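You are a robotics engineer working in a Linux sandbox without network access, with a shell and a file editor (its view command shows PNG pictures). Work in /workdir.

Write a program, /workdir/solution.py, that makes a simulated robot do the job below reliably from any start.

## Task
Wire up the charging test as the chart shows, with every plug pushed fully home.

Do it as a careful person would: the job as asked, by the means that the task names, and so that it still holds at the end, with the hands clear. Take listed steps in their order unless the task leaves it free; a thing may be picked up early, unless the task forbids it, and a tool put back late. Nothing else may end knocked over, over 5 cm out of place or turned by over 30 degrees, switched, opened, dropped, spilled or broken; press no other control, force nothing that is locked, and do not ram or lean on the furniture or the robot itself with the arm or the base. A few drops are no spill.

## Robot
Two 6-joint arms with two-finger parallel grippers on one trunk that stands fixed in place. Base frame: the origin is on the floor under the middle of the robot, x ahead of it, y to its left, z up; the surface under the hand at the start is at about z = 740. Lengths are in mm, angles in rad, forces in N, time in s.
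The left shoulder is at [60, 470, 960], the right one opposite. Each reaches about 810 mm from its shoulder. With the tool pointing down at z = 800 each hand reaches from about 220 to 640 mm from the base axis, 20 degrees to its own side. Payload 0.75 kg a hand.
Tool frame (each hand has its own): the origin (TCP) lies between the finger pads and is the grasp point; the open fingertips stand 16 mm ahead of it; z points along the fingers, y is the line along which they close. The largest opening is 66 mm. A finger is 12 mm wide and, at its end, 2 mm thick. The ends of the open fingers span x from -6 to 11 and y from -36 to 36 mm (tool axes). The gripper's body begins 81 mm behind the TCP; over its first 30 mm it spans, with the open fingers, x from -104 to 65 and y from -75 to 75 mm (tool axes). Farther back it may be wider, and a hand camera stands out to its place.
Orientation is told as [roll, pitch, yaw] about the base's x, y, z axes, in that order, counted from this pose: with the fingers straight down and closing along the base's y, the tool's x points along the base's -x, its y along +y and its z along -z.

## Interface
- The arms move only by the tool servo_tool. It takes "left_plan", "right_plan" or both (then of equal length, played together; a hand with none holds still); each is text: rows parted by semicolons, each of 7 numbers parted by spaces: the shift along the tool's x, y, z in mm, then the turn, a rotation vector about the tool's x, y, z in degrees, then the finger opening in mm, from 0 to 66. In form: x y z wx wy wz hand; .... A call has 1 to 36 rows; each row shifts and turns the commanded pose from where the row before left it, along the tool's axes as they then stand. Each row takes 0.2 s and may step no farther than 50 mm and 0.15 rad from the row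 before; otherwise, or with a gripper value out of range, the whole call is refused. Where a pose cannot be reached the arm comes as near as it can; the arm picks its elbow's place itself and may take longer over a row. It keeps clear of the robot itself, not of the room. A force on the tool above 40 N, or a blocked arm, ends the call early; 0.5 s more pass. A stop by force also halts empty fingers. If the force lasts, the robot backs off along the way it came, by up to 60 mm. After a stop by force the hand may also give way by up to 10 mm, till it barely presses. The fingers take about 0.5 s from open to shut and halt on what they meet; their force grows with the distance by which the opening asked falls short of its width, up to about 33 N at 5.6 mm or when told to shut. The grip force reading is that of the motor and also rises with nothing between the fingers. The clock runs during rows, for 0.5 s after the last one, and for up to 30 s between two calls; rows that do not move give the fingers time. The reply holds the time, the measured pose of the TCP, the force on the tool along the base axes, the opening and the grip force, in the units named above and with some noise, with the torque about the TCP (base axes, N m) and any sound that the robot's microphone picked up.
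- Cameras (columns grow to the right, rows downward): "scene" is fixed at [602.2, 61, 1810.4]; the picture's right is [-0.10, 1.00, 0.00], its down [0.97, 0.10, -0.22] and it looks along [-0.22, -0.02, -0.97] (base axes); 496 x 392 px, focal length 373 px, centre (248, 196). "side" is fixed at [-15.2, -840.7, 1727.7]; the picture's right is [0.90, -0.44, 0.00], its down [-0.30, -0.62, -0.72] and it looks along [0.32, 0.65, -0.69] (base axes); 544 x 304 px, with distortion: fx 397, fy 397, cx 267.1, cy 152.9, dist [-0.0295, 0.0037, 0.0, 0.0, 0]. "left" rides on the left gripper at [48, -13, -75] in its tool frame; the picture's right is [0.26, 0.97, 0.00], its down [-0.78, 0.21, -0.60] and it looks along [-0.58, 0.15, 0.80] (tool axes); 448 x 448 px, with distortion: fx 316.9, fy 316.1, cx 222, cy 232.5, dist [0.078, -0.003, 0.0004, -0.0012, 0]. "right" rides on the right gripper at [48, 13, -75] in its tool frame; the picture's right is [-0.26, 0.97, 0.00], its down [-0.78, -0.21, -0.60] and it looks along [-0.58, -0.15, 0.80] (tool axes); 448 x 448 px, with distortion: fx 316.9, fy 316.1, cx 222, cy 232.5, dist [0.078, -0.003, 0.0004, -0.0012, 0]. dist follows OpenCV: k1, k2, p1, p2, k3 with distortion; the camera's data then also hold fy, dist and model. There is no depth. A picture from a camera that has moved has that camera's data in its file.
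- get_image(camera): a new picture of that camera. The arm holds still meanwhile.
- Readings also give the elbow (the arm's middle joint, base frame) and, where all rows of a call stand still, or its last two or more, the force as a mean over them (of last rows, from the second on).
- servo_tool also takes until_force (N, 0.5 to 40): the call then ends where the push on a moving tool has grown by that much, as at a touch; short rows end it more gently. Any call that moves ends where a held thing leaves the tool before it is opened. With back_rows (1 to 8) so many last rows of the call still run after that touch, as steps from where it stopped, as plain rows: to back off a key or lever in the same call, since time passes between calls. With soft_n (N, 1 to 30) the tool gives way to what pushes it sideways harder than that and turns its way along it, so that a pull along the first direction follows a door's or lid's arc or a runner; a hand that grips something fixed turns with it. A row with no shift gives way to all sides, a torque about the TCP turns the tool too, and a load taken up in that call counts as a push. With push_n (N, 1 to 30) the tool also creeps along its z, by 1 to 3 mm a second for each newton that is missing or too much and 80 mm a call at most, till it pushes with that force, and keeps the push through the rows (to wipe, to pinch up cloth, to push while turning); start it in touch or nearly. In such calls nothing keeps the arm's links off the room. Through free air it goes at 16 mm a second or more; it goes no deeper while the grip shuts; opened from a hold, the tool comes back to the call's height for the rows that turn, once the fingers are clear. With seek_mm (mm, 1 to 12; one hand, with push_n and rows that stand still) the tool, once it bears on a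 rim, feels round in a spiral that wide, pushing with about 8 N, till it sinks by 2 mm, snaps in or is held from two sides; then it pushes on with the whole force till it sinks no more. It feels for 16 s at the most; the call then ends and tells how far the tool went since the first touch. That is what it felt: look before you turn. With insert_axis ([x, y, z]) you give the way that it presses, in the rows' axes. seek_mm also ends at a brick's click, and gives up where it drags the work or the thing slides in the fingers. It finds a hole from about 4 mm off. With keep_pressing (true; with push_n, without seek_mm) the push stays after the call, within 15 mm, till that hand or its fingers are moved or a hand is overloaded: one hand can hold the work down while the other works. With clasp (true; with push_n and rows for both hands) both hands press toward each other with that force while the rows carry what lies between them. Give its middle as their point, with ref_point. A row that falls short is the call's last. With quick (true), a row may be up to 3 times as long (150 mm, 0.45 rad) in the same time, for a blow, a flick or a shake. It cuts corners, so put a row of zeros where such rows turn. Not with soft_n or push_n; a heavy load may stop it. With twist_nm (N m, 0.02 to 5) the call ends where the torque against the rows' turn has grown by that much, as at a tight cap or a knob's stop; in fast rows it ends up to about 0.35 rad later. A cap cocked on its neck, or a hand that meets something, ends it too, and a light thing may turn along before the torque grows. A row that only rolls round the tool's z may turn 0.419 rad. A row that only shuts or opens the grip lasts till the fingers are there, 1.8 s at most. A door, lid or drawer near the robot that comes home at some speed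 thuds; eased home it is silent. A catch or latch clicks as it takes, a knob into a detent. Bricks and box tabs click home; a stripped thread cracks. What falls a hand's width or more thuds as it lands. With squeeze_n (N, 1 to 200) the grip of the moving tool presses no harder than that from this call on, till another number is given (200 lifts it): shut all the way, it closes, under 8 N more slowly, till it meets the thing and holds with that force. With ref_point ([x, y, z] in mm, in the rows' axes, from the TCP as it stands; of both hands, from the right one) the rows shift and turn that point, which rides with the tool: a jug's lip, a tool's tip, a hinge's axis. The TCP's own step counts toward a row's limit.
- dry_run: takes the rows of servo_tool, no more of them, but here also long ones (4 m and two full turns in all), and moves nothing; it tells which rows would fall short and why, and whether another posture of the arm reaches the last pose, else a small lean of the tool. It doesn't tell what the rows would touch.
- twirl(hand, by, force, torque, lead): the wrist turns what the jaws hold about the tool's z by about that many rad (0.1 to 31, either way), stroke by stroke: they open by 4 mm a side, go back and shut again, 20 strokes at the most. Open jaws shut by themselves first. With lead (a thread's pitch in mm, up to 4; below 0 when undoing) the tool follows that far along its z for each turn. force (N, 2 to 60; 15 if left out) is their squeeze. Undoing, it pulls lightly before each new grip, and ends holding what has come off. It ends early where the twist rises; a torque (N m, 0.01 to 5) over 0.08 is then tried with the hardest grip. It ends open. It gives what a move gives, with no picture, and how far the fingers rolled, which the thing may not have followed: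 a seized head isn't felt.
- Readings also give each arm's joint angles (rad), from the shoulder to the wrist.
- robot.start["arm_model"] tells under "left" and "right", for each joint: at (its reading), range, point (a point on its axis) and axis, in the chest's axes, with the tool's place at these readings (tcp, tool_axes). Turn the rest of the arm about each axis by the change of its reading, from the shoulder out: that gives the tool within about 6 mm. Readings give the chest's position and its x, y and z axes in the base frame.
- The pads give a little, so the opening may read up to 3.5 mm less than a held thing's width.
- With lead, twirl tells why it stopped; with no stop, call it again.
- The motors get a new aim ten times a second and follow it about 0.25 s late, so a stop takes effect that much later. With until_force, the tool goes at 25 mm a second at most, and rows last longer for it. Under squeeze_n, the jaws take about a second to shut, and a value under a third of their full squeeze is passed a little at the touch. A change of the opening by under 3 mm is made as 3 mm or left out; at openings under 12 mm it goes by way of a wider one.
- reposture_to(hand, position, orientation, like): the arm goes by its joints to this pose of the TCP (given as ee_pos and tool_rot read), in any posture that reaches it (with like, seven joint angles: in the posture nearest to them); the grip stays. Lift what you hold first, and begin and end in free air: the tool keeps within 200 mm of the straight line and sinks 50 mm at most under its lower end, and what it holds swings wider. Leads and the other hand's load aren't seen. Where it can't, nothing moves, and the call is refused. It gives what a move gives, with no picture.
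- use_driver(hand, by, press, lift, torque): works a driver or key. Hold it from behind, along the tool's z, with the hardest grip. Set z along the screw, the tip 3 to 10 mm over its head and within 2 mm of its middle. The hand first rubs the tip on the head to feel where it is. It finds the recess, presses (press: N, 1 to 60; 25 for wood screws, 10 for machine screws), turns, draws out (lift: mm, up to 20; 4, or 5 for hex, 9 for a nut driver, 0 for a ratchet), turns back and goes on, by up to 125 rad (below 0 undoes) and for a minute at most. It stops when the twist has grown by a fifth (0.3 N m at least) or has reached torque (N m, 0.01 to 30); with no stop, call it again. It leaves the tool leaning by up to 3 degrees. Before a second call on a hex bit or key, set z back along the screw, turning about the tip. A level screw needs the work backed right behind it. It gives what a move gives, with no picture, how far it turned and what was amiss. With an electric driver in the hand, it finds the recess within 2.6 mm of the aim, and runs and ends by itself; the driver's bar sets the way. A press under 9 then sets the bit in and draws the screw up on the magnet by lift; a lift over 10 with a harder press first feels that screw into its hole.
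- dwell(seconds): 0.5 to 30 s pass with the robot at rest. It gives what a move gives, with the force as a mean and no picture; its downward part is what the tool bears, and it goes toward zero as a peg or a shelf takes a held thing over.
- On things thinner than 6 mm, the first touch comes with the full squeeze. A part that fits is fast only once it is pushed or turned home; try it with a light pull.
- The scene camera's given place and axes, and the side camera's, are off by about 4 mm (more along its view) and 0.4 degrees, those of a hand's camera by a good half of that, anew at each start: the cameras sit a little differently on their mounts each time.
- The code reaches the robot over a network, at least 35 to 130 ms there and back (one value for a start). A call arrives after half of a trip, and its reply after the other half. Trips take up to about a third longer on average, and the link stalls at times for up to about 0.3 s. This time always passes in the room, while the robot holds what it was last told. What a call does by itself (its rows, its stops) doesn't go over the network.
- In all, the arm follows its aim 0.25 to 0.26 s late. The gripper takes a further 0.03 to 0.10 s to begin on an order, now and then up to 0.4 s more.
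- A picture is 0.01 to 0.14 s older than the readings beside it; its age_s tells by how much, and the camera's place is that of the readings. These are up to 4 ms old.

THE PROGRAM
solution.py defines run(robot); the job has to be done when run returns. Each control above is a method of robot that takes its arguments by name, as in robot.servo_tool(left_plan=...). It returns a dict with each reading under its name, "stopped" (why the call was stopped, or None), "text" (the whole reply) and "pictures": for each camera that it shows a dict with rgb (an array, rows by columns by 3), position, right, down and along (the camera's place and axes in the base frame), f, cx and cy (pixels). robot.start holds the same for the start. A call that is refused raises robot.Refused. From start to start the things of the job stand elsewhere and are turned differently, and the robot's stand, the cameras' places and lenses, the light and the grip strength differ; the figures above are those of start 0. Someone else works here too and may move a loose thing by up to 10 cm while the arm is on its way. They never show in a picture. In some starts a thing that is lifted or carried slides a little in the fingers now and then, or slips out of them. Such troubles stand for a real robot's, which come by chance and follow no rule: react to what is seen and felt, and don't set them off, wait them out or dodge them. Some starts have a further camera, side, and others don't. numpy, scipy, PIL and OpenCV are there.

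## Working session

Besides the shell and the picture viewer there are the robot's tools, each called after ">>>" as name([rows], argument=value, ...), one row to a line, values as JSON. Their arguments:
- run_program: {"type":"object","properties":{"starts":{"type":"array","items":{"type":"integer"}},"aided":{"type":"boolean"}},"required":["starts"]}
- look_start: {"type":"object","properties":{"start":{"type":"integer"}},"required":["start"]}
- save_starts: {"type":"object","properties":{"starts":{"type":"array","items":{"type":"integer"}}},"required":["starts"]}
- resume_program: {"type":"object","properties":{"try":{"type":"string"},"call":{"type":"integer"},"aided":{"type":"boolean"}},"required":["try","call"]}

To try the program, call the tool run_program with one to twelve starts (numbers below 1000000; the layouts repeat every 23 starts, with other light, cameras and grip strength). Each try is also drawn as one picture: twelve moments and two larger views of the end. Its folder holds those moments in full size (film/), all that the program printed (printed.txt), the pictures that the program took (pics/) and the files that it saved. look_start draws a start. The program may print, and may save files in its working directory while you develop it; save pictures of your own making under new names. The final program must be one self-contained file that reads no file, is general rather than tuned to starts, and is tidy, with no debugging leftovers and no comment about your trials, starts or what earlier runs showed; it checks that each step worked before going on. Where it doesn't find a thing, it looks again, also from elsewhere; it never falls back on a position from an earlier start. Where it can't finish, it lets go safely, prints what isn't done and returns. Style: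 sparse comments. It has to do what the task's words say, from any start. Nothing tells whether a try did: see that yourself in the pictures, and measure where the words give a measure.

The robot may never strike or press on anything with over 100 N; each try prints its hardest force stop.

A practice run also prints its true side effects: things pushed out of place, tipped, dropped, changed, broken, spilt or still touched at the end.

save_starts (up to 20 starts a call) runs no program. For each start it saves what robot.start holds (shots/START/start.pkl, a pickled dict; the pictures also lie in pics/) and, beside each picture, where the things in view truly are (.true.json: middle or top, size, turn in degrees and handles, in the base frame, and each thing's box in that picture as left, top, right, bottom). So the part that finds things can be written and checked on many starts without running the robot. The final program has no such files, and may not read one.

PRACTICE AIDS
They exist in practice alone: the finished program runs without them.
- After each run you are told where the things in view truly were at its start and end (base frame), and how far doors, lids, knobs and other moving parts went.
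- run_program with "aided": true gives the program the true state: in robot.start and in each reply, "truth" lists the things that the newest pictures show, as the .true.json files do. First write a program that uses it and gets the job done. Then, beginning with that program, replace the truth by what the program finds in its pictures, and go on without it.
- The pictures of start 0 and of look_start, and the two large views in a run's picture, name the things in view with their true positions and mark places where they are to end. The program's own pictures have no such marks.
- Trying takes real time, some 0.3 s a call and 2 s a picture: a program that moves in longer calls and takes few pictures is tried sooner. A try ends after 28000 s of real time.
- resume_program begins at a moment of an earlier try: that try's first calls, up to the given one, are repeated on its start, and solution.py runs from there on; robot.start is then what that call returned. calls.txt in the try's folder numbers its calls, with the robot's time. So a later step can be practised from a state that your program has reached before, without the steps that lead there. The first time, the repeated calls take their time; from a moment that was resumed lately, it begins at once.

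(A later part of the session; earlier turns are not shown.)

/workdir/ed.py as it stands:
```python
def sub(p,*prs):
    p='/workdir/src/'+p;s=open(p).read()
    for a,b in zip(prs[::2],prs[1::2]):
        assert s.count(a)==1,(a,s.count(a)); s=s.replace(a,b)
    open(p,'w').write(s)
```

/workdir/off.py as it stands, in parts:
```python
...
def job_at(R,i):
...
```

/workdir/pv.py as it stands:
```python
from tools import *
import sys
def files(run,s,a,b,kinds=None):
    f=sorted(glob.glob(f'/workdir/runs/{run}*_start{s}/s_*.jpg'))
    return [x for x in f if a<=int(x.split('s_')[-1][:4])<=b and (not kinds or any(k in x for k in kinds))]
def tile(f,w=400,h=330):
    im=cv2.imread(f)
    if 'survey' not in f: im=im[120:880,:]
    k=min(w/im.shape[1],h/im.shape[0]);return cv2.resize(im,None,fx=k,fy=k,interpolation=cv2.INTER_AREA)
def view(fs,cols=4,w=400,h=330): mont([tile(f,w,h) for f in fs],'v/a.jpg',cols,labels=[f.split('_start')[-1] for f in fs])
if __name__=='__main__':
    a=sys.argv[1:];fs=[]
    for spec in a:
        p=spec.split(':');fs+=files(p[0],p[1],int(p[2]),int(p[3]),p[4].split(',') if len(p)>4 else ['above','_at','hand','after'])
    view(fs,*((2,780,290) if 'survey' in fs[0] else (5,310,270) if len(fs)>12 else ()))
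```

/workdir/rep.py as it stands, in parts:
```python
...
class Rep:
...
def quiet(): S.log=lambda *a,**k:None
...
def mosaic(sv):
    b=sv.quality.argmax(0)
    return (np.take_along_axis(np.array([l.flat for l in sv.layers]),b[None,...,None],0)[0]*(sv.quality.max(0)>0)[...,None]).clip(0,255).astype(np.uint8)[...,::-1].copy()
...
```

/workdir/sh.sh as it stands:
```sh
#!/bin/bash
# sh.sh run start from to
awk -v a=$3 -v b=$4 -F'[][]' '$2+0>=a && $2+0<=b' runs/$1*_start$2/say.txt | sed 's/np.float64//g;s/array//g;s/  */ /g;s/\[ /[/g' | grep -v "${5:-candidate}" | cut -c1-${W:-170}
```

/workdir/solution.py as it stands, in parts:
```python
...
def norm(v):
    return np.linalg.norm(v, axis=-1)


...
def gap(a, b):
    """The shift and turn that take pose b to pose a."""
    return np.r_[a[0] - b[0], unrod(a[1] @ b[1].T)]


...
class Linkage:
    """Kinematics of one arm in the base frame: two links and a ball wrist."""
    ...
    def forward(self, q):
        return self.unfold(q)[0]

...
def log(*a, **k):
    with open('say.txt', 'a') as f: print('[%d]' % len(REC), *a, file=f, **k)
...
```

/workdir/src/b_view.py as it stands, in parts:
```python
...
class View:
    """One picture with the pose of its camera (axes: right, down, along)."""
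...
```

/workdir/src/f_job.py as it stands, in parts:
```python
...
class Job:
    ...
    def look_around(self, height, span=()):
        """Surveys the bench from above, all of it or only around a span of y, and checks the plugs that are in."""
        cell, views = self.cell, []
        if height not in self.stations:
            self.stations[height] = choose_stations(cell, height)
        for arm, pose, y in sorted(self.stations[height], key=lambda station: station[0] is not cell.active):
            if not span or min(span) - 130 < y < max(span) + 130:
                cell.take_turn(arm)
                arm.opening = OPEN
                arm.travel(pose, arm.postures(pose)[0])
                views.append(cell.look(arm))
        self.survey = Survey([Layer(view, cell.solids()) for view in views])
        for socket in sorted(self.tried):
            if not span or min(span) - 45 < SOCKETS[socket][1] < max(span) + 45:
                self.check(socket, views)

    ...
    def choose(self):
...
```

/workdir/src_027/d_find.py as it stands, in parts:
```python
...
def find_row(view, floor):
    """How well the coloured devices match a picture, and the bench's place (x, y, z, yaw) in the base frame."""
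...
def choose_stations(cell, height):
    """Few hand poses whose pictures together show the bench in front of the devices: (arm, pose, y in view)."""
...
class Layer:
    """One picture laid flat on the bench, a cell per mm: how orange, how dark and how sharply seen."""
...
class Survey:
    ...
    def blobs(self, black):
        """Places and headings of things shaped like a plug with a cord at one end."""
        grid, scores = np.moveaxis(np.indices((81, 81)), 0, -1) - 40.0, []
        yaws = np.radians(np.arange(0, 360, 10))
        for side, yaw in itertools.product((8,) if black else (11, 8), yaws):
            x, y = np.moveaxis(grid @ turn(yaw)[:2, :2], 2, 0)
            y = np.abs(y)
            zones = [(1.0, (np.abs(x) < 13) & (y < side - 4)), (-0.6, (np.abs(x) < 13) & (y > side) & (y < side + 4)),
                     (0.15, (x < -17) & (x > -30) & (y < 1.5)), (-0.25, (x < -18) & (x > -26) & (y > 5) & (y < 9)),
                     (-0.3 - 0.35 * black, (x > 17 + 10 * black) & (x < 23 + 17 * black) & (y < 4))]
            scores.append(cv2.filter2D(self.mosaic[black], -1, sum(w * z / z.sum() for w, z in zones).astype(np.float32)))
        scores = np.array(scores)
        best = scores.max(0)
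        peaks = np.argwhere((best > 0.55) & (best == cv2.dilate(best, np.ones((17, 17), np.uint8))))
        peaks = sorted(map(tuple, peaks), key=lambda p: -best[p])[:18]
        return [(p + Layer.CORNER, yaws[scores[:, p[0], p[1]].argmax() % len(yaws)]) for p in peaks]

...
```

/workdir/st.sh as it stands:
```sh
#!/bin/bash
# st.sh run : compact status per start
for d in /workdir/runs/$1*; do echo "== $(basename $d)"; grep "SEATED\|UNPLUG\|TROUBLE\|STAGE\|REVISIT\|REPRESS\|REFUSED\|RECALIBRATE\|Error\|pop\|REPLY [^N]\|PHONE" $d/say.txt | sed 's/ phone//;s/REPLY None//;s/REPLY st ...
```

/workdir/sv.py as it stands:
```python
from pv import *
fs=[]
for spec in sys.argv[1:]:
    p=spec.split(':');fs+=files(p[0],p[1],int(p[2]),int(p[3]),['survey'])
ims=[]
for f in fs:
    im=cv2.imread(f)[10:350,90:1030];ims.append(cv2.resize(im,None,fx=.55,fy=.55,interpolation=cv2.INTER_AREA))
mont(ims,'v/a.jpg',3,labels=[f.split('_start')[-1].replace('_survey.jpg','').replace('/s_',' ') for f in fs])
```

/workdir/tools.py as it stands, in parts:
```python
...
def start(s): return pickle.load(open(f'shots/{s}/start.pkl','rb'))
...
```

```bash
cd /workdir && ./st.sh 030; tail -20 runs/030_start13/say.txt | cut -c1-200; tail -20 runs/030_start20/say.txt | cut -c1-200; cat runs/030_start20/printed.txt | tail -5; ls runs/030_start20 | head -30
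```

```text
== 030_start12
[68] +METER OUT [102] +YELLOW [148] +HUB IN [183] +SUPPLY OUT [228] +HUB 3 [259] +METER IN [302] +GREEN [339] +HUB 1 [395] +HUB 2 [432] +RED 
taps 11
== 030_start13
[13] RECALIBRATE right [82] +HUB IN [114] +SUPPLY OUT [160] +YELLOW [191] +METER OUT [217] TROUBLE the fingers did not come down around the plug 
taps 4
== 030_start14
[13] PHONE 3 [64] +METER OUT [100] +YELLOW [141] +HUB 3 [178] +METER IN [222] +HUB IN [259] +SUPPLY OUT [301] +HUB 1 [334] +GREEN [376] +RED [408] +HUB 2 
taps 10
== 030_start15
[66] +METER OUT [96] +YELLOW [145] +HUB IN [181] +SUPPLY OUT [223] +HUB 3 [262] +METER IN [312] +HUB 1 [351] +GREEN [396] +RED [428] +HUB 2 
taps 10
== 030_start18
[68] +HUB IN [99] +SUPPLY OUT [144] +METER IN [178] +HUB 3 [227] REPRESS METER OUT 0 [245] +METER OUT [282] +YELLOW [339] +HUB 1 [374] +GREEN [420] +RED [426] STAGE [486] +HUB 2 
taps 11
== 030_start20
[66] +HUB IN [103] +SUPPLY OUT 
taps 2
== 030_start21
[66] +METER OUT [96] +YELLOW [154] +METER IN [187] +HUB 3 [233] +GREEN [276] +HUB 1 [328] +RED [360] +HUB 2 [390] TROUBLE the fingers did not shut on the plug alone [410] STAGE [478] +HUB IN [516] +SUPPLY OUT 
taps 12
== 030_start32
[13] PHONE 3 [67] +HUB IN [106] +SUPPLY OUT [154] +METER OUT [201] +YELLOW [247] +HUB 3 [285] +METER IN [331] +HUB 1 [377] +GREEN [421] STOP [459] +HUB 2 [498] +RED 
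taps 15
== 030_start39
[61] +METER OUT [93] +YELLOW [137] +HUB IN [167] +SUPPLY OUT [209] +HUB 3 [244] +METER IN [289] STOP [292] REPRESS HUB 1 0 [304] STOP [307] +HUB 1 [344] +GREEN [396] +HUB 2 [435] +RED 
taps 11
== 030_start40
[65] +METER OUT [98] +YELLOW [145] +HUB IN [176] +SUPPLY OUT [222] +METER IN [254] +HUB 3 [302] +HUB 1 [340] +GREEN [387] +RED [421] +HUB 2 
taps 10
== 030_start45
[66] +HUB IN [96] +SUPPLY OUT [141] +METER OUT [169] +YELLOW [237] +METER IN [269] +HUB 3 [311] +HUB 1 [349] +GREEN [391] +RED [421] +HUB 2 
taps 12
[206]   lead (array([-72.,  32.]), -10, 0.95) (array([-90., -71.]), -11, 0.94) cost 4 margin 71
[206] plan [(1.3, 32, 'HUB 3'), (4.4, 261, 'HUB 1'), (4.9, 261, 'HUB 3'), (5.1, 396, 'HUB 1')]
[206]    option direct HUB 3 [-71.63  32.29   4.19] 7.3
[206]    option direct METER IN [-89.63 -70.89   3.85] 6.4
[206]    option direct HUB 1 [-125.4   261.65    4.17] 6.4
[206]    option direct GREEN phone [-121.86  157.24    3.86] 5.2
[206]    option direct HUB 3 [-125.4   261.65    4.17] 5.2
[206]    option direct METER IN [-121.86  157.24    3.86] 5.2
[206]    option direct HUB 1 [-40.96 396.75   4.16] 5.2
[206]    option direct GREEN phone [-49.11 293.2    3.7 ] 5.2
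[206] ===== GREEN phone [-19.51 163.04  35.8 ] -0.0 cost 5.2 (array([-103.49,  240.05,    4.5 ]), 31) [array([-75.  , 261.65, 355.  ]), array([-45.49, 263.05, 355.  ]), array([-50.51, 163.04,  40.  ])
[206] pick left narrow [-121.86  157.24    3.86] 1 (40, 0, -2, 7, 0) mess 0.0 cost 0.0 out [0. 0. 0.] [ 1.33  0.31  1.99 -0.88  0.88  1.93]
[208]   above 1.00 True [ 0.99  0.52 -0.35  2.03 -0.04  1.52]
[217] TROUBLE the fingers did not come down around the plug
[217] stations 1781 [('right', array([-160, -280,  200])), ('right', array([-100,  -40,  200])), ('left', array([-160,  320,  200])), ('right', array([-280,  -40,  200])), ('right', array([-220, -360,
[231] absorb right n 59 blur 1.6 share 0.42
[240]   gap HUB IN 0.98 0.93 out -0.1 skew 1 [-0.09  0.03]
[240]   gap METER OUT 0.86 0.95 out 0.4 skew 2 [-0.43  0.12]
[240]   gap SUPPLY OUT 0.94 0.77 out -0.5 skew 0 [0.28 0.04]
[240]   gap YELLOW phone 0.98 0.79 out -0.0 skew 1 [-0.16  0.09]
[78]   above 0.92 True [ 1.84 -1.46 -0.42 -2.12  1.41  0.01]
[83]   at miss 1.4 share 0.81 [ 0.25 -0.85 -0.16 -0.06  0.07  0.41] [ 0.71  0.3   1.14  0.04 -0.1  -0.12] [-1.8 -5.4  3. ]
[84]   width 10.0 11.0
[85]    hand 1.00 [-0.23 -0.34  0.11  0.18 -0.14  0.09] w 10.0
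[85] absorb right n 59 blur 1.3 share 0.42
[90]    hand 1.00 [ 0.03  0.04  0.2  -0.1  -0.99  0.01] w 9.6
[90] absorb right n 246 blur 1.6 share 0.63
[92] absorb right n 245 blur 1.4 share 0.58
[94]   lined [-3.06 -0.35  0.23]
[95]   touch 2 [1.02 0.78 0.07] [-3.4 -2.6  2.3]
[95]   tap aim [ 0.   -1.08  0.4 ]
[96]    press 10 [ 3.4  -0.62  0.27] [-9.2 -0.7 -0.1]
[97]    press 15 [ 6.33 -0.38  0.15] [-12.7   1.4  -1.3]
[98]    press 19 [ 8.15 -0.48  0.18] [-14.5   0.3  -1.3]
[99] REPLY None ['heard: snap']
[99]    press 23 [11.75 -0.4   0.24] [-20.8  -0.2  -1.2]
[103]   gap SUPPLY OUT 0.96 0.61 out -1.4 skew 0 [0.66 0.35]
[103] SEATED SUPPLY OUT
[120]   gap HUB IN 0.98 0.93 out 0.1 skew 1 [ 0.17 -0.06]
[120]   gap SUPPLY OUT 1.00 0.87 out -0.1 skew 1 [-0.18  0.02]
calls.txt
film
film.png
pics
printed.txt
s_0037_survey.jpg
s_0040_above.jpg
s_0045_at.jpg
s_0047_hand.jpg
s_0053_hand.jpg
s_0066_after.jpg
s_0075_survey.jpg
s_0078_above.jpg
s_0083_at.jpg
s_0085_hand.jpg
s_0090_hand.jpg
s_0103_after.jpg
say.txt
solution.py
```

```bash
cd /workdir && wc -c runs/030_start20/printed.txt runs/030_start13/printed.txt; tail -3 runs/030_start20/calls.txt | cut -c1-200; ls -la --time-style=full-iso runs/030_start20/say.txt runs/030_start13/say.txt runs/030_start20/film.png runs/030_start13/film.png runs/030_start12/say.txt; free -m; nproc; cat /sys/fs/cgroup/memory.max /sys/fs/cgroup/memory.peak /sys/fs/cgroup/memory.events 2>/dev/null; dmesg 2>/dev/null | tail; df -h /workdir /tmp; du -sh runs; ulimit -a | head -20
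```

```text
0 runs/030_start20/printed.txt
0 runs/030_start13/printed.txt
0 total
118 195.9 s get_image
119 198.5 s servo_tool
120 198.7 s get_image
-rw-r--r-- 1 agent agent   32766 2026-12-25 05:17:30.266238870 +0000 runs/030_start12/say.txt
-rw-r--r-- 1 agent agent 1092951 1970-01-01 00:00:00.000000000 +0000 runs/030_start13/film.png
-rw-r--r-- 1 agent agent   16299 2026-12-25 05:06:33.054214849 +0000 runs/030_start13/say.txt
-rw-r--r-- 1 agent agent 1263127 1970-01-01 00:00:00.000000000 +0000 runs/030_start20/film.png
-rw-r--r-- 1 agent agent    8319 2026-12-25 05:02:40.546206351 +0000 runs/030_start20/say.txt
               total        used        free      shared  buff/cache   available
Mem:            3984         364        3217          13         641        3620
Swap:              0           0           0
2
Filesystem      Size  Used Avail Use% Mounted on
/dev/vda        252G  9.2G   72G  12% /
/dev/vda        252G  9.2G   72G  12% /
7.6G	runs
real-time non-blocking time  (microseconds, -R) unlimited
core file size              (blocks, -c) 0
data seg size               (kbytes, -d) unlimited
scheduling priority                 (-e) 0
file size                   (blocks, -f) unlimited
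pending signals                     (-i) 15873
max locked memory           (kbytes, -l) 8192
max memory size             (kbytes, -m) unlimited
open files                          (-n) 20000
pipe size                (512 bytes, -p) 8
POSIX message queues         (bytes, -q) 819200
real-time priority                  (-r) 0
stack size                  (kbytes, -s) 8192
cpu time                   (seconds, -t) unlimited
max user processes                  (-u) 15873
virtual memory              (kbytes, -v) unlimited
file locks                          (-x) unlimited
```

```bash
cd /workdir && cat rep.py | head -50; cat q6.py; cat > q26.py <<'EOF'
import sys,tracemalloc,resource
from off import *
S.log=lambda *a,**k:None; S.sketch=lambda *a:None
name,i=sys.argv[1].split(':'); R=Run(name) if 'Run' in globals() else None
EOF
```

```text
from tools import *
import solution as S
np.set_printoptions(linewidth=220, suppress=True, precision=2)
S.log=lambda *a,**k:print(*a,**k)
class Rep:
    def __init__(s,run):
        s.L=log(run);s.start=s.L[0];s.cell=S.Cell(s);s.B=s.cell.belief
        for h,arm in s.cell.arms.items(): arm.mount=S.find_mount(S.View(s.start['pictures'][h]),arm.mount,arm.width)[0]
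    def at(s,i):
        r=s.L[i];s.B.x=r['x'].copy()
        if r.get('doubt') is not None: s.B.doubt=r['doubt'].copy()
        j=i
        while 'left_ee_pos' not in s.L[j]: j-=1
        for h,a in s.cell.arms.items():
            a.read(s.L[j])
            if 'mount' in r: a.mount=r['mount'][h]
        if r['pictures']:
            h=list(r['pictures'])[0];v=S.View(r['pictures'][h])
            if h in S.HANDS: return s.cell.arms[h],s.cell.frame(s.cell.arms[h],v)
def draw(v,pts=(),scale=2,crop=None):
    im=cv2.resize(v.rgb[...,::-1],None,fx=scale,fy=scale,interpolation=cv2.INTER_CUBIC)
    for k,P in enumerate(pts):
        if len(P):
            for u in v.project(np.array(P)): cv2.circle(im,tuple(int(x) for x in ((u+.5)*scale-.5)*16),14,[(255,0,255),(0,255,0),(255,255,0),(0,0,255)][k%4],-1,cv2.LINE_AA,4)
    if crop:
        c=v.project(np.array(pts[0])).mean(0)*scale;im=cv2.getRectSubPix(im,(crop,crop),tuple(map(float,c)))
    return np.ascontiguousarray(im[::-1,::-1])
def sheet(ims,cols,out='v/m.jpg'):
    ims=list(ims)+[ims[0]*0]*(-len(ims)%cols)
    cv2.imwrite(out,np.vstack([np.hstack(ims[i:i+cols]) for i in range(0,len(ims),cols)]))

def quiet(): S.log=lambda *a,**k:None
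def pics(R): return [i for i,r in enumerate(R.L) if i and r['pictures']]
def seen(R,i):
    arm,v=R.at(i);v.share=R.B.absorb(v,arm);return v
def true_plugs(things,row):
    out=[]
    for t in things:
        if 'plug' in t['name']:
            k=t['name'].split()[0];R=S.turn(np.radians(t['yaw']+90));out.append((k,(np.array(t['centre'])-row-R[:,0]*S.PLUGS[k][2]/2,R),t['tilt'],t['foot_top_z']))
    return out
def rowof(s): return np.array([537,0,740.])+rowoff(s)
def path(p):
    trail,i,L=p;out=[]
    for place,par in trail[::-1]: out.append(place[i]);i=par[i]
    return np.array(out)
def mosaic(sv):
    b=sv.quality.argmax(0)
    return (np.take_along_axis(np.array([l.flat for l in sv.layers]),b[None,...,None],0)[0]*(sv.quality.max(0)>0)[...,None]).clip(0,255).astype(np.uint8)[...,::-1].copy()
def mark(im,p):
from off import *
import sys
ims=[]
for spec in sys.argv[1:]:
    run,*calls=spec.split(':');R=Rep(run)
    for i in map(int,calls):
        quiet();job=job_at(R,i);t0=time.time()
        S.log=lambda *a,**k:print('   ',*a) if not str(a[0]).startswith(('   cand','  lead')) else None
        print(run,i,sorted(job.cell.seated))
        if os.environ.get('F'):
            for l in S.CHART: job.failures[l]=int(os.environ['F'])
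        try:
            m=job.choose();way=m.way;plug=way.grasp.plug
            print('    PICK',m.socket,m.home,'%.1f'%m.cost,way.arm.name,plug.kind,plug.pose[0],way.grasp.how,'mess %.1f cost %.1f'%(way.grasp.mess,way.cost),'out',way.out[0]-plug.pose[0],'goal',way.goal[0],round(S.heading(way.goal[1]),1),m.landing and (m.landing.plug.pose[0],round(np.degrees(S.heading(m.landing.plug.pose[1])))),[p[0].round() for p in m.via])
            im=job.survey.im.copy();f=lambda P:((np.array(P)[:,:2]-S.Layer.CORNER)[:,::-1]).astype(np.int32)
            cv2.polylines(im,[f([plug.pose[0],*[p[0] for p in m.via],way.goal[0]])],False,(0,0,255),1)
            if m.landing: mark(im,m.landing.plug)
            im=np.ascontiguousarray(im[::-1,::-1][10:350,90:1030]);im=cv2.resize(im,None,fx=.8,fy=.8,interpolation=cv2.INTER_AREA);cv2.putText(im,'%s %d'%(run[-7:],i),(3,16),0,.55,(0,0,255),2);ims.append(im)
        except S.Trouble as t: print('    TROUBLE',t)
        print('    time %.1f'%(time.time()-t0))
if ims: sheet(ims,2,'v/a.jpg')
```

```bash
cd /workdir && cat > q26.py <<'EOF'
import sys,tracemalloc,resource
from off import *
run,i=sys.argv[1].split(':');R=Rep(run);quiet()
tracemalloc.start()
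def wrapm(cls,name):
    f=getattr(cls,name)
    def g(*a,**k):
        c0=tracemalloc.get_traced_memory()[0];tracemalloc.reset_peak();t=time.time();r=f(*a,**k);c,p=tracemalloc.get_traced_memory()
        if p-c0>8e6: print(cls.__name__,name,'before %.0f peak +%.0f kept +%.0f MB  %.1fs'%(c0/1e6,(p-c0)/1e6,(c-c0)/1e6,time.time()-t))
        return r
    setattr(cls,name,g)
for c,n in ((S.Layer,'__init__'),(S.Survey,'__init__'),(S.Survey,'blobs'),(S.Survey,'trace'),(S.Surroundings,'__init__'),(S.Survey,'litter'),(S,'choose_stations'),(S,'find_row')): wrapm(c,n)
job=job_at(R,int(i));m=job.choose();print(m.socket,m.cost)
S.choose_stations(job.cell,240);S.find_row(S.View(R.start['pictures']['scene']),740)
EOF
python3 q26.py 030_start12:119
```

```text
Layer __init__ before 24 peak +61 kept +11 MB  0.1s
Layer __init__ before 34 peak +61 kept +11 MB  0.1s
Layer __init__ before 45 peak +61 kept +11 MB  0.1s
Layer __init__ before 56 peak +61 kept +11 MB  0.1s
Layer __init__ before 67 peak +61 kept +11 MB  0.1s
Layer __init__ before 77 peak +61 kept +11 MB  0.1s
Layer __init__ before 88 peak +61 kept +11 MB  0.1s
Survey __init__ before 99 peak +54 kept +43 MB  0.0s
Survey blobs before 142 peak +129 kept +0 MB  0.6s
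Survey blobs before 143 peak +258 kept +0 MB  1.1s
Surroundings __init__ before 143 peak +48 kept +0 MB  0.0s
Surroundings __init__ before 143 peak +48 kept +0 MB  0.0s
Surroundings __init__ before 143 peak +48 kept +0 MB  0.0s
HUB IN 0.28142793200674415
solution choose_stations before 143 peak +39 kept +0 MB  1.6s
solution find_row before 146 peak +24 kept +0 MB  0.7s
```

```bash
cd /workdir && python3 - <<'EOF'
from ed import sub
sub('d_find.py',
'''        grid, scores = np.moveaxis(np.indices((81, 81)), 0, -1) - 40.0, []
        yaws = np.radians(np.arange(0, 360, 10))
        for side, yaw in itertools.product((8,) if black else (11, 8), yaws):
''','''        grid = np.moveaxis(np.indices((81, 81)), 0, -1) - 40.0
        best, yaws = np.zeros((2, *Layer.EXTENT), np.float32)
        for side, yaw in itertools.product((8,) if black else (11, 8), np.radians(np.arange(0, 360, 10))):
''',
'''            scores.append(cv2.filter2D(self.mosaic[black], -1, sum(w * z / z.sum() for w, z in zones).astype(np.float32)))
        scores = np.array(scores)
        best = scores.max(0)
''','''            score = cv2.filter2D(self.mosaic[black], -1, sum(w * z / z.sum() for w, z in zones).astype(np.float32))
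            yaws[score > best], best = yaw, np.maximum(best, score)
''',
'''yaws[scores[:, p[0], p[1]].argmax() % len(yaws)])''','''float(yaws[p]))''')
sub('f_job.py','''        cell, views = self.cell, []
''','''        cell, views, self.survey = self.cell, [], None
''')
EOF
./mk.sh a_ b_ c_ d_ e_ f_; python3 q26.py 030_start12:119 | tail -4; W=170 ./sh.sh 030 39 283 308 "candidate\|absorb"; echo; W=170 ./sh.sh 030 18 215 246 "candidate\|absorb"; sed -n 208,218p runs/030_start13/calls.txt | cut -c1-100
```

```text
Surroundings __init__ before 143 peak +48 kept +0 MB  0.0s
HUB IN 0.2814279315478299
solution choose_stations before 143 peak +39 kept +0 MB  1.7s
solution find_row before 146 peak +24 kept +0 MB  0.7s
[283] press 15 [5.13 0.22 0.42] [-21.7 8.2 3.2]
[284] press 19 [5.64 0.22 0.54] [-24.6 8.5 2.3]
[285] press 23 [5.93 0.11 0.44] [-27.4 7.5 0.8]
[286] rock 0.06 [6.67 0.32 0.52] [-27.3 7.5 -0.6] [3.03 -0.01 -0.09]
[287] rock 0.12 [7.44 0.08 0.64] [-28.3 8. 0.1] [6.69 -0.09 0.02]
[288] press 27 [11.89 0.01 2.43] [-24.4 2.1 -0.3]
[289] REPLY stopped in row 3 (left hand): the arm was blocked; the commanded pose is now the measured one ['stopped in row 3 (left hand): the arm was blocked; the command
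[289] press 31 [11.9 -0.47 2.82] [1. -1. 0.9]
[292] gap HUB 1 1.00 1.00 out 2.9 skew 3 [-0.17 -0.28]
[292] REPRESS HUB 1 0
[297] at miss 3.0 share 0.81 [-0.59 -0.1 -0.23 0.32 0.78 -1.18] [-0.09 0.44 -2.96 0.36 -0.17 -0.05] [1.6 -0.3 1.3]
[298] width 15.8 17.0
[299] REPLY None ['heard: snap']
[300] press 10 [7.89 0.43 -0.33] [-17.4 8. 4.7]
[301] press 15 [8.28 0.3 -0.49] [-20.9 4.3 4.9]
[302] press 19 [8.26 0.29 -0.55] [-26.6 6.7 4.2]
[303] press 23 [8.46 0.07 -0.75] [-29.5 6.7 4.4]
[304] REPLY stopped in row 3 (left hand): the arm was blocked; the commanded pose is now the measured one ['stopped in row 3 (left hand): the arm was blocked; the command
[304] press 27 [8.01 -0.48 -0.53] [0.3 -1.5 -0.5]
[307] gap HUB 1 1.00 0.99 out 0.2 skew 1 [0.06 -0.09]
[307] SEATED HUB 1

[216] lined [-2.96 0.99 0.53]
[217] touch 2 [0.98 0.36 -0.2 ] [-4.3 -1.4 3.1]
[217] tap aim [0. -0.78 0.4 ]
[218] press 10 [3.29 -0.52 0.05] [-10.9 0.6 -0.2]
[219] press 15 [4.92 -0.4 0.09] [-15. 0.6 -2.3]
[220] press 19 [5.93 -0.19 0.45] [-19.5 0.8 -1.3]
[221] press 23 [6.63 -0.03 0.36] [-24.3 0.1 0.6]
[222] press 27 [8.59 0.33 1.59] [-25.9 0.6 -0.7]
[223] press 31 [9.82 0.43 1.94] [-31.2 0.2 0.5]
[224] REPLY None ['heard: snap']
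[227] gap METER OUT 1.00 1.00 out -0.7 skew 5 [0.57 0.47]
[227] REPRESS METER OUT 0
[233] at miss 1.2 share 0.74 [-0.66 -0.23 -0.42 -0.06 0.36 2.21] [0.89 -0.5 0.75 0.13 0.05 -0.01] [-4.8 -1.6 0.7]
[234] width 16.0 17.0
[236] press 10 [9.96 -0.08 0.16] [-18.1 -2.5 2.4]
[237] press 15 [10.06 0.3 0.35] [-20.5 -0.4 3.7]
[238] press 19 [10.26 0.47 0.25] [-24. -0.9 4.2]
[239] press 23 [10.63 0.64 0.06] [-29.3 -2.4 5.1]
[240] press 27 [10.77 0.55 -0.05] [-33.8 -0.5 3.3]
[241] press 31 [11.07 0.72 -0.04] [-36.5 -0.3 2.4]
[245] gap METER OUT 1.00 1.00 out -1.2 skew 3 [0.31 0.68]
[245] SEATED METER OUT
208 318.8 s get_image
209 319.9 s servo_tool
210 320.9 s servo_tool
211 321.9 s servo_tool
212 327.1 s servo_tool
213 328.1 s servo_tool
214 329.1 s servo_tool
215 336.9 s servo_tool
216 339.9 s servo_tool
217 340.8 s servo_tool
218 347.2 s servo_tool
```

```bash
cd /workdir && W=170 ./sh.sh 030 32 410 460 "candidate\|absorb\|lined"; W=200 ./sh.sh 030 21 375 430 "candidate\|absorb\|lined\|gap"
```

```text
[412] hand 0.96 [0.08 0.02 0.27 -0.17 -0.71 0.03] w 15.9
[414] hand 0.96 [-0.1 -0.11 -0.16 0.1 0.03 0.08] w 15.9
[416] touch 2 [1.12 -1.3 0.35] [-6.5 8.2 1. ]
[416] tap aim [0. 0.6 0.4]
[417] press 10 [4.25 0.65 0.29] [-12.1 6.8 0.9]
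[418] press 15 [5.97 1.3 0.22] [-17.4 3.6 0.7]
[419] press 19 [6.58 1.7 -0.19] [-24.2 10. 2.3]
[420] press 23 [7.21 1.89 0.15] [-24.8 5.3 -0.1]
[421] REPLY stopped in row 3 (left hand): the arm was blocked; the commanded pose is now the measured one ['stopped in row 3 (left hand): the arm was blocked; the command
[421] press 27 [8.2 0.11 0.12] [2.9 -4. 1.3]
[423] hand 0.79 [-0.03 0.14 0.02 0.01 0.58 -0.08] w 16.0
[423] rolled 0.96 [0.23 0.44 0.05 2.22 1.55 -0.35]
[427] touch 1.7 [-5.25 -3.53 -2.79] [-12.4 10.4 3. ]
[427] tap aim [6.9 1.82 -1.82]
[428] press 10 [1.66 -1.66 -4.9 ] [-15.9 6.4 2.3]
[429] press 15 [1.86 -1.56 -4.99] [-18.3 1.9 1.2]
[430] press 19 [1.96 -1.32 -5.08] [-24.5 4.8 2.8]
[431] rock 0.06 [1.93 -1.44 -5.2 ] [-26. 8.1 2.1] [2.87 -0.21 0.13]
[432] rock 0.12 [1.85 -1.43 -5.15] [-27.6 10.6 2. ] [6.73 -0.23 -0.18]
[433] rock -0.06 [2.13 -1.53 -5.28] [-12. -11.2 -5. ] [-3.22 -0.43 -0.33]
[434] rock -0.12 [2.21 -1.62 -5.12] [-14.2 -9.2 -3.9] [-6.29 -0.32 -0.2 ]
[437] hand 0.91 [-0.03 -0.12 -0.06 -0.13 -0.59 0.13] w 15.9
[441] touch 1.7 [-0.67 -0.68 -1.53] [-9. 8.2 2.3]
[441] tap aim [2.67 2.79 1.76]
[442] press 10 [2.07 2.69 -0.02] [-18.1 9.1 2.3]
[443] press 15 [2.26 2.91 0.2 ] [-25.2 9.6 3.5]
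[444] press 19 [2.35 3.16 0.16] [-29.3 10. 3.4]
[447] hand 0.92 [-0. -0.17 -0.06 0.07 -0.07 0.16] w 15.9
[451] touch 1.7 [0.57 -1.2 -0.29] [-7.1 7.5 1.9]
[451] tap aim [1.73 1.97 0.03]
[452] press 10 [4.44 1.02 -0.13] [-14. 6.5 -0.7]
[453] press 15 [6.05 1.66 -0.39] [-16.9 4.4 -0.7]
[454] press 19 [6.98 1.81 -0.38] [-21.7 4.5 0.4]
[455] REPLY None ['heard: snap']
[455] press 23 [10.88 2.4 -0.25] [-23.9 3. -1.1]
[459] gap HUB 2 0.97 0.92 out -1.1 skew 1 [-0.7 0.57]
[459] SEATED HUB 2
[379] lead (([-126., 439.]), 179, 0.47) (([-6., 438.]), 1, 0.76) cost 74 margin 1
[379] plan [(6.7, 438, 'HUB IN')]
[379] option direct HUB IN [-6.17 438.38 5.49] 4.7
[379] option direct SUPPLY OUT [-125.95 438.82 5.44] 4.7
[379] ===== HUB IN [-21. -39.9 36. ] 0.0 cost 4.7 (([-213. , -65.9, 5.5]), -92) [([-75. , 438.82, 355. ]), ([-167. , -79.9, 355. ]), ([-52. , -39.9, 40. ])]
[379] pick left round [-6.17 438.38 5.49] 1 (40, 0, -2, 7, 0) mess 0.0 cost 2.4 out [0. 0. 0.] [-0.27 0.06 2.37 1.46 0.2 -1.58]
[383] above 0.41 True [-8.28 0.43 -1.13 -0.9 1.25 4.61]
[387] at miss 0.6 share 0.51 [0.54 -0.43 0.42 -0.07 0.04 -4.3 ] [-0.31 -0.45 -0.09 -0.12 -0.07 0.02] [-4. -0.6 3.5]
[388] width 0.0 11.0
[390] TROUBLE the fingers did not shut on the plug alone
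[390] stations 1674 [('right', ([-160, -160, 200])), ('right', ([-220, -400, 200])), ('left', ([-100, 280, 200])), ('left', ([-100, 160, 200])), ('left', ([-220, -40, 200])), ('left', ([-220, 280, 200
[410] lead (([-141., -121.]), 43, 0.94) (([-106., -240.]), 9, 0.56) cost 31 margin 44
[410] plan [(0.9, -121, 'HUB IN')]
[410] option direct HUB IN [-140.86 -121.2 5.37] 11.2
[410] option direct SUPPLY OUT [-106.07 -239.79 5.42] 11.2
[410] option staged HUB IN [-140.86 -121.2 5.37] 10.9
[410] option staged SUPPLY OUT [-106.07 -239.79 5.42] 10.9
[410] STAGE HUB IN [-140. 0. 5.37] 0.6 cost 10.9 (([-184.83, -123.97, 5.5 ]), -22) [([-75. , -239.79, 355. ]), ([-119.32, -144.64, 355. ]), ([-140., 0., 40.])]
[410] pick right round [-140.86 -121.2 5.37] 43 (40, 0, -2, 7, 0) mess 0.0 cost 1.8 out [0. 0. 0.] [1.12 0.33 1.97 -0.92 0.29 1.17]
[412] above 1.00 True [0.82 0.07 0.06 -0.79 -0.86 -0.01]
[419] at miss 1.4 share 1.00 [-0.5 -0.54 0.02 0.16 0.47 0.04] [0.38 -0.77 -1.09 -0.15 -0.3 0.57] [1. -0.1 3.6]
[420] width 9.9 11.0
[421] hand 1.00 [0.26 0.13 0.85 0.19 0.06 0.56] w 9.9
```

```bash
cd /workdir && cat > q27.py <<'EOF'
import pickle,glob,sys,numpy as np
import solution as S
np.set_printoptions(linewidth=200,precision=3,suppress=True)
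rows=[]
for d in sorted(glob.glob('runs/029*')+glob.glob('runs/030*')):
    try: L=pickle.load(open(d+'/log.pkl','rb'))
    except Exception: continue
    lk={h:S.Linkage(L[0]['arm_model'][h],np.array(L[0]['chest position'])) for h in S.HANDS}
    for i,r in enumerate(L[1:],1):
        if r['tool']!='servo_tool': continue
        h='left' if 'left_plan' in r['args'] else 'right'
        aim,q,_=r['aim'][h]
        if r['stopped'] and 'blocked' in r['stopped']: q=L[i-1]['aim'][h][1]
        e=S.gap(lk[h].forward(aim),lk[h].forward(q))
        rows.append((d[5:],i,h,bool(r['stopped']),np.linalg.norm(e[:3]),np.degrees(np.linalg.norm(e[3:])),np.abs(aim-q).max(),r[h+'_contact_force'][0],aim-q,r['clock']-L[i-1]['clock'],r['args'][h+'_plan'].count(';')+1))
rows.sort(key=lambda r:-r[4])
for r in rows[:40]: print(*r[:4],'%.1f mm %.1f deg %.3f F %.0f'%r[4:8],r[8],'%.1f'%r[9],r[10])
print()
for r in rows[40:]:
    if r[3]: print(*r[:4],'%.1f mm %.1f deg %.3f F %.0f'%r[4:8],r[8])
EOF
python3 q27.py; python3 sv.py 030:21:370:420
```

```text
Traceback (most recent call last):
  File "/workdir/q27.py", line 15, in <module>
    rows.append((d[5:],i,h,bool(r['stopped']),np.linalg.norm(e[:3]),np.degrees(np.linalg.norm(e[3:])),np.abs(aim-q).max(),r[h+'_contact_force'][0],aim-q,r['clock']-L[i-1]['clock'],r['args'][h+'_plan'].count(';')+1))
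                                                                                                                                                                    ~~~~~~^^^^^^^^^
KeyError: 'clock'
```

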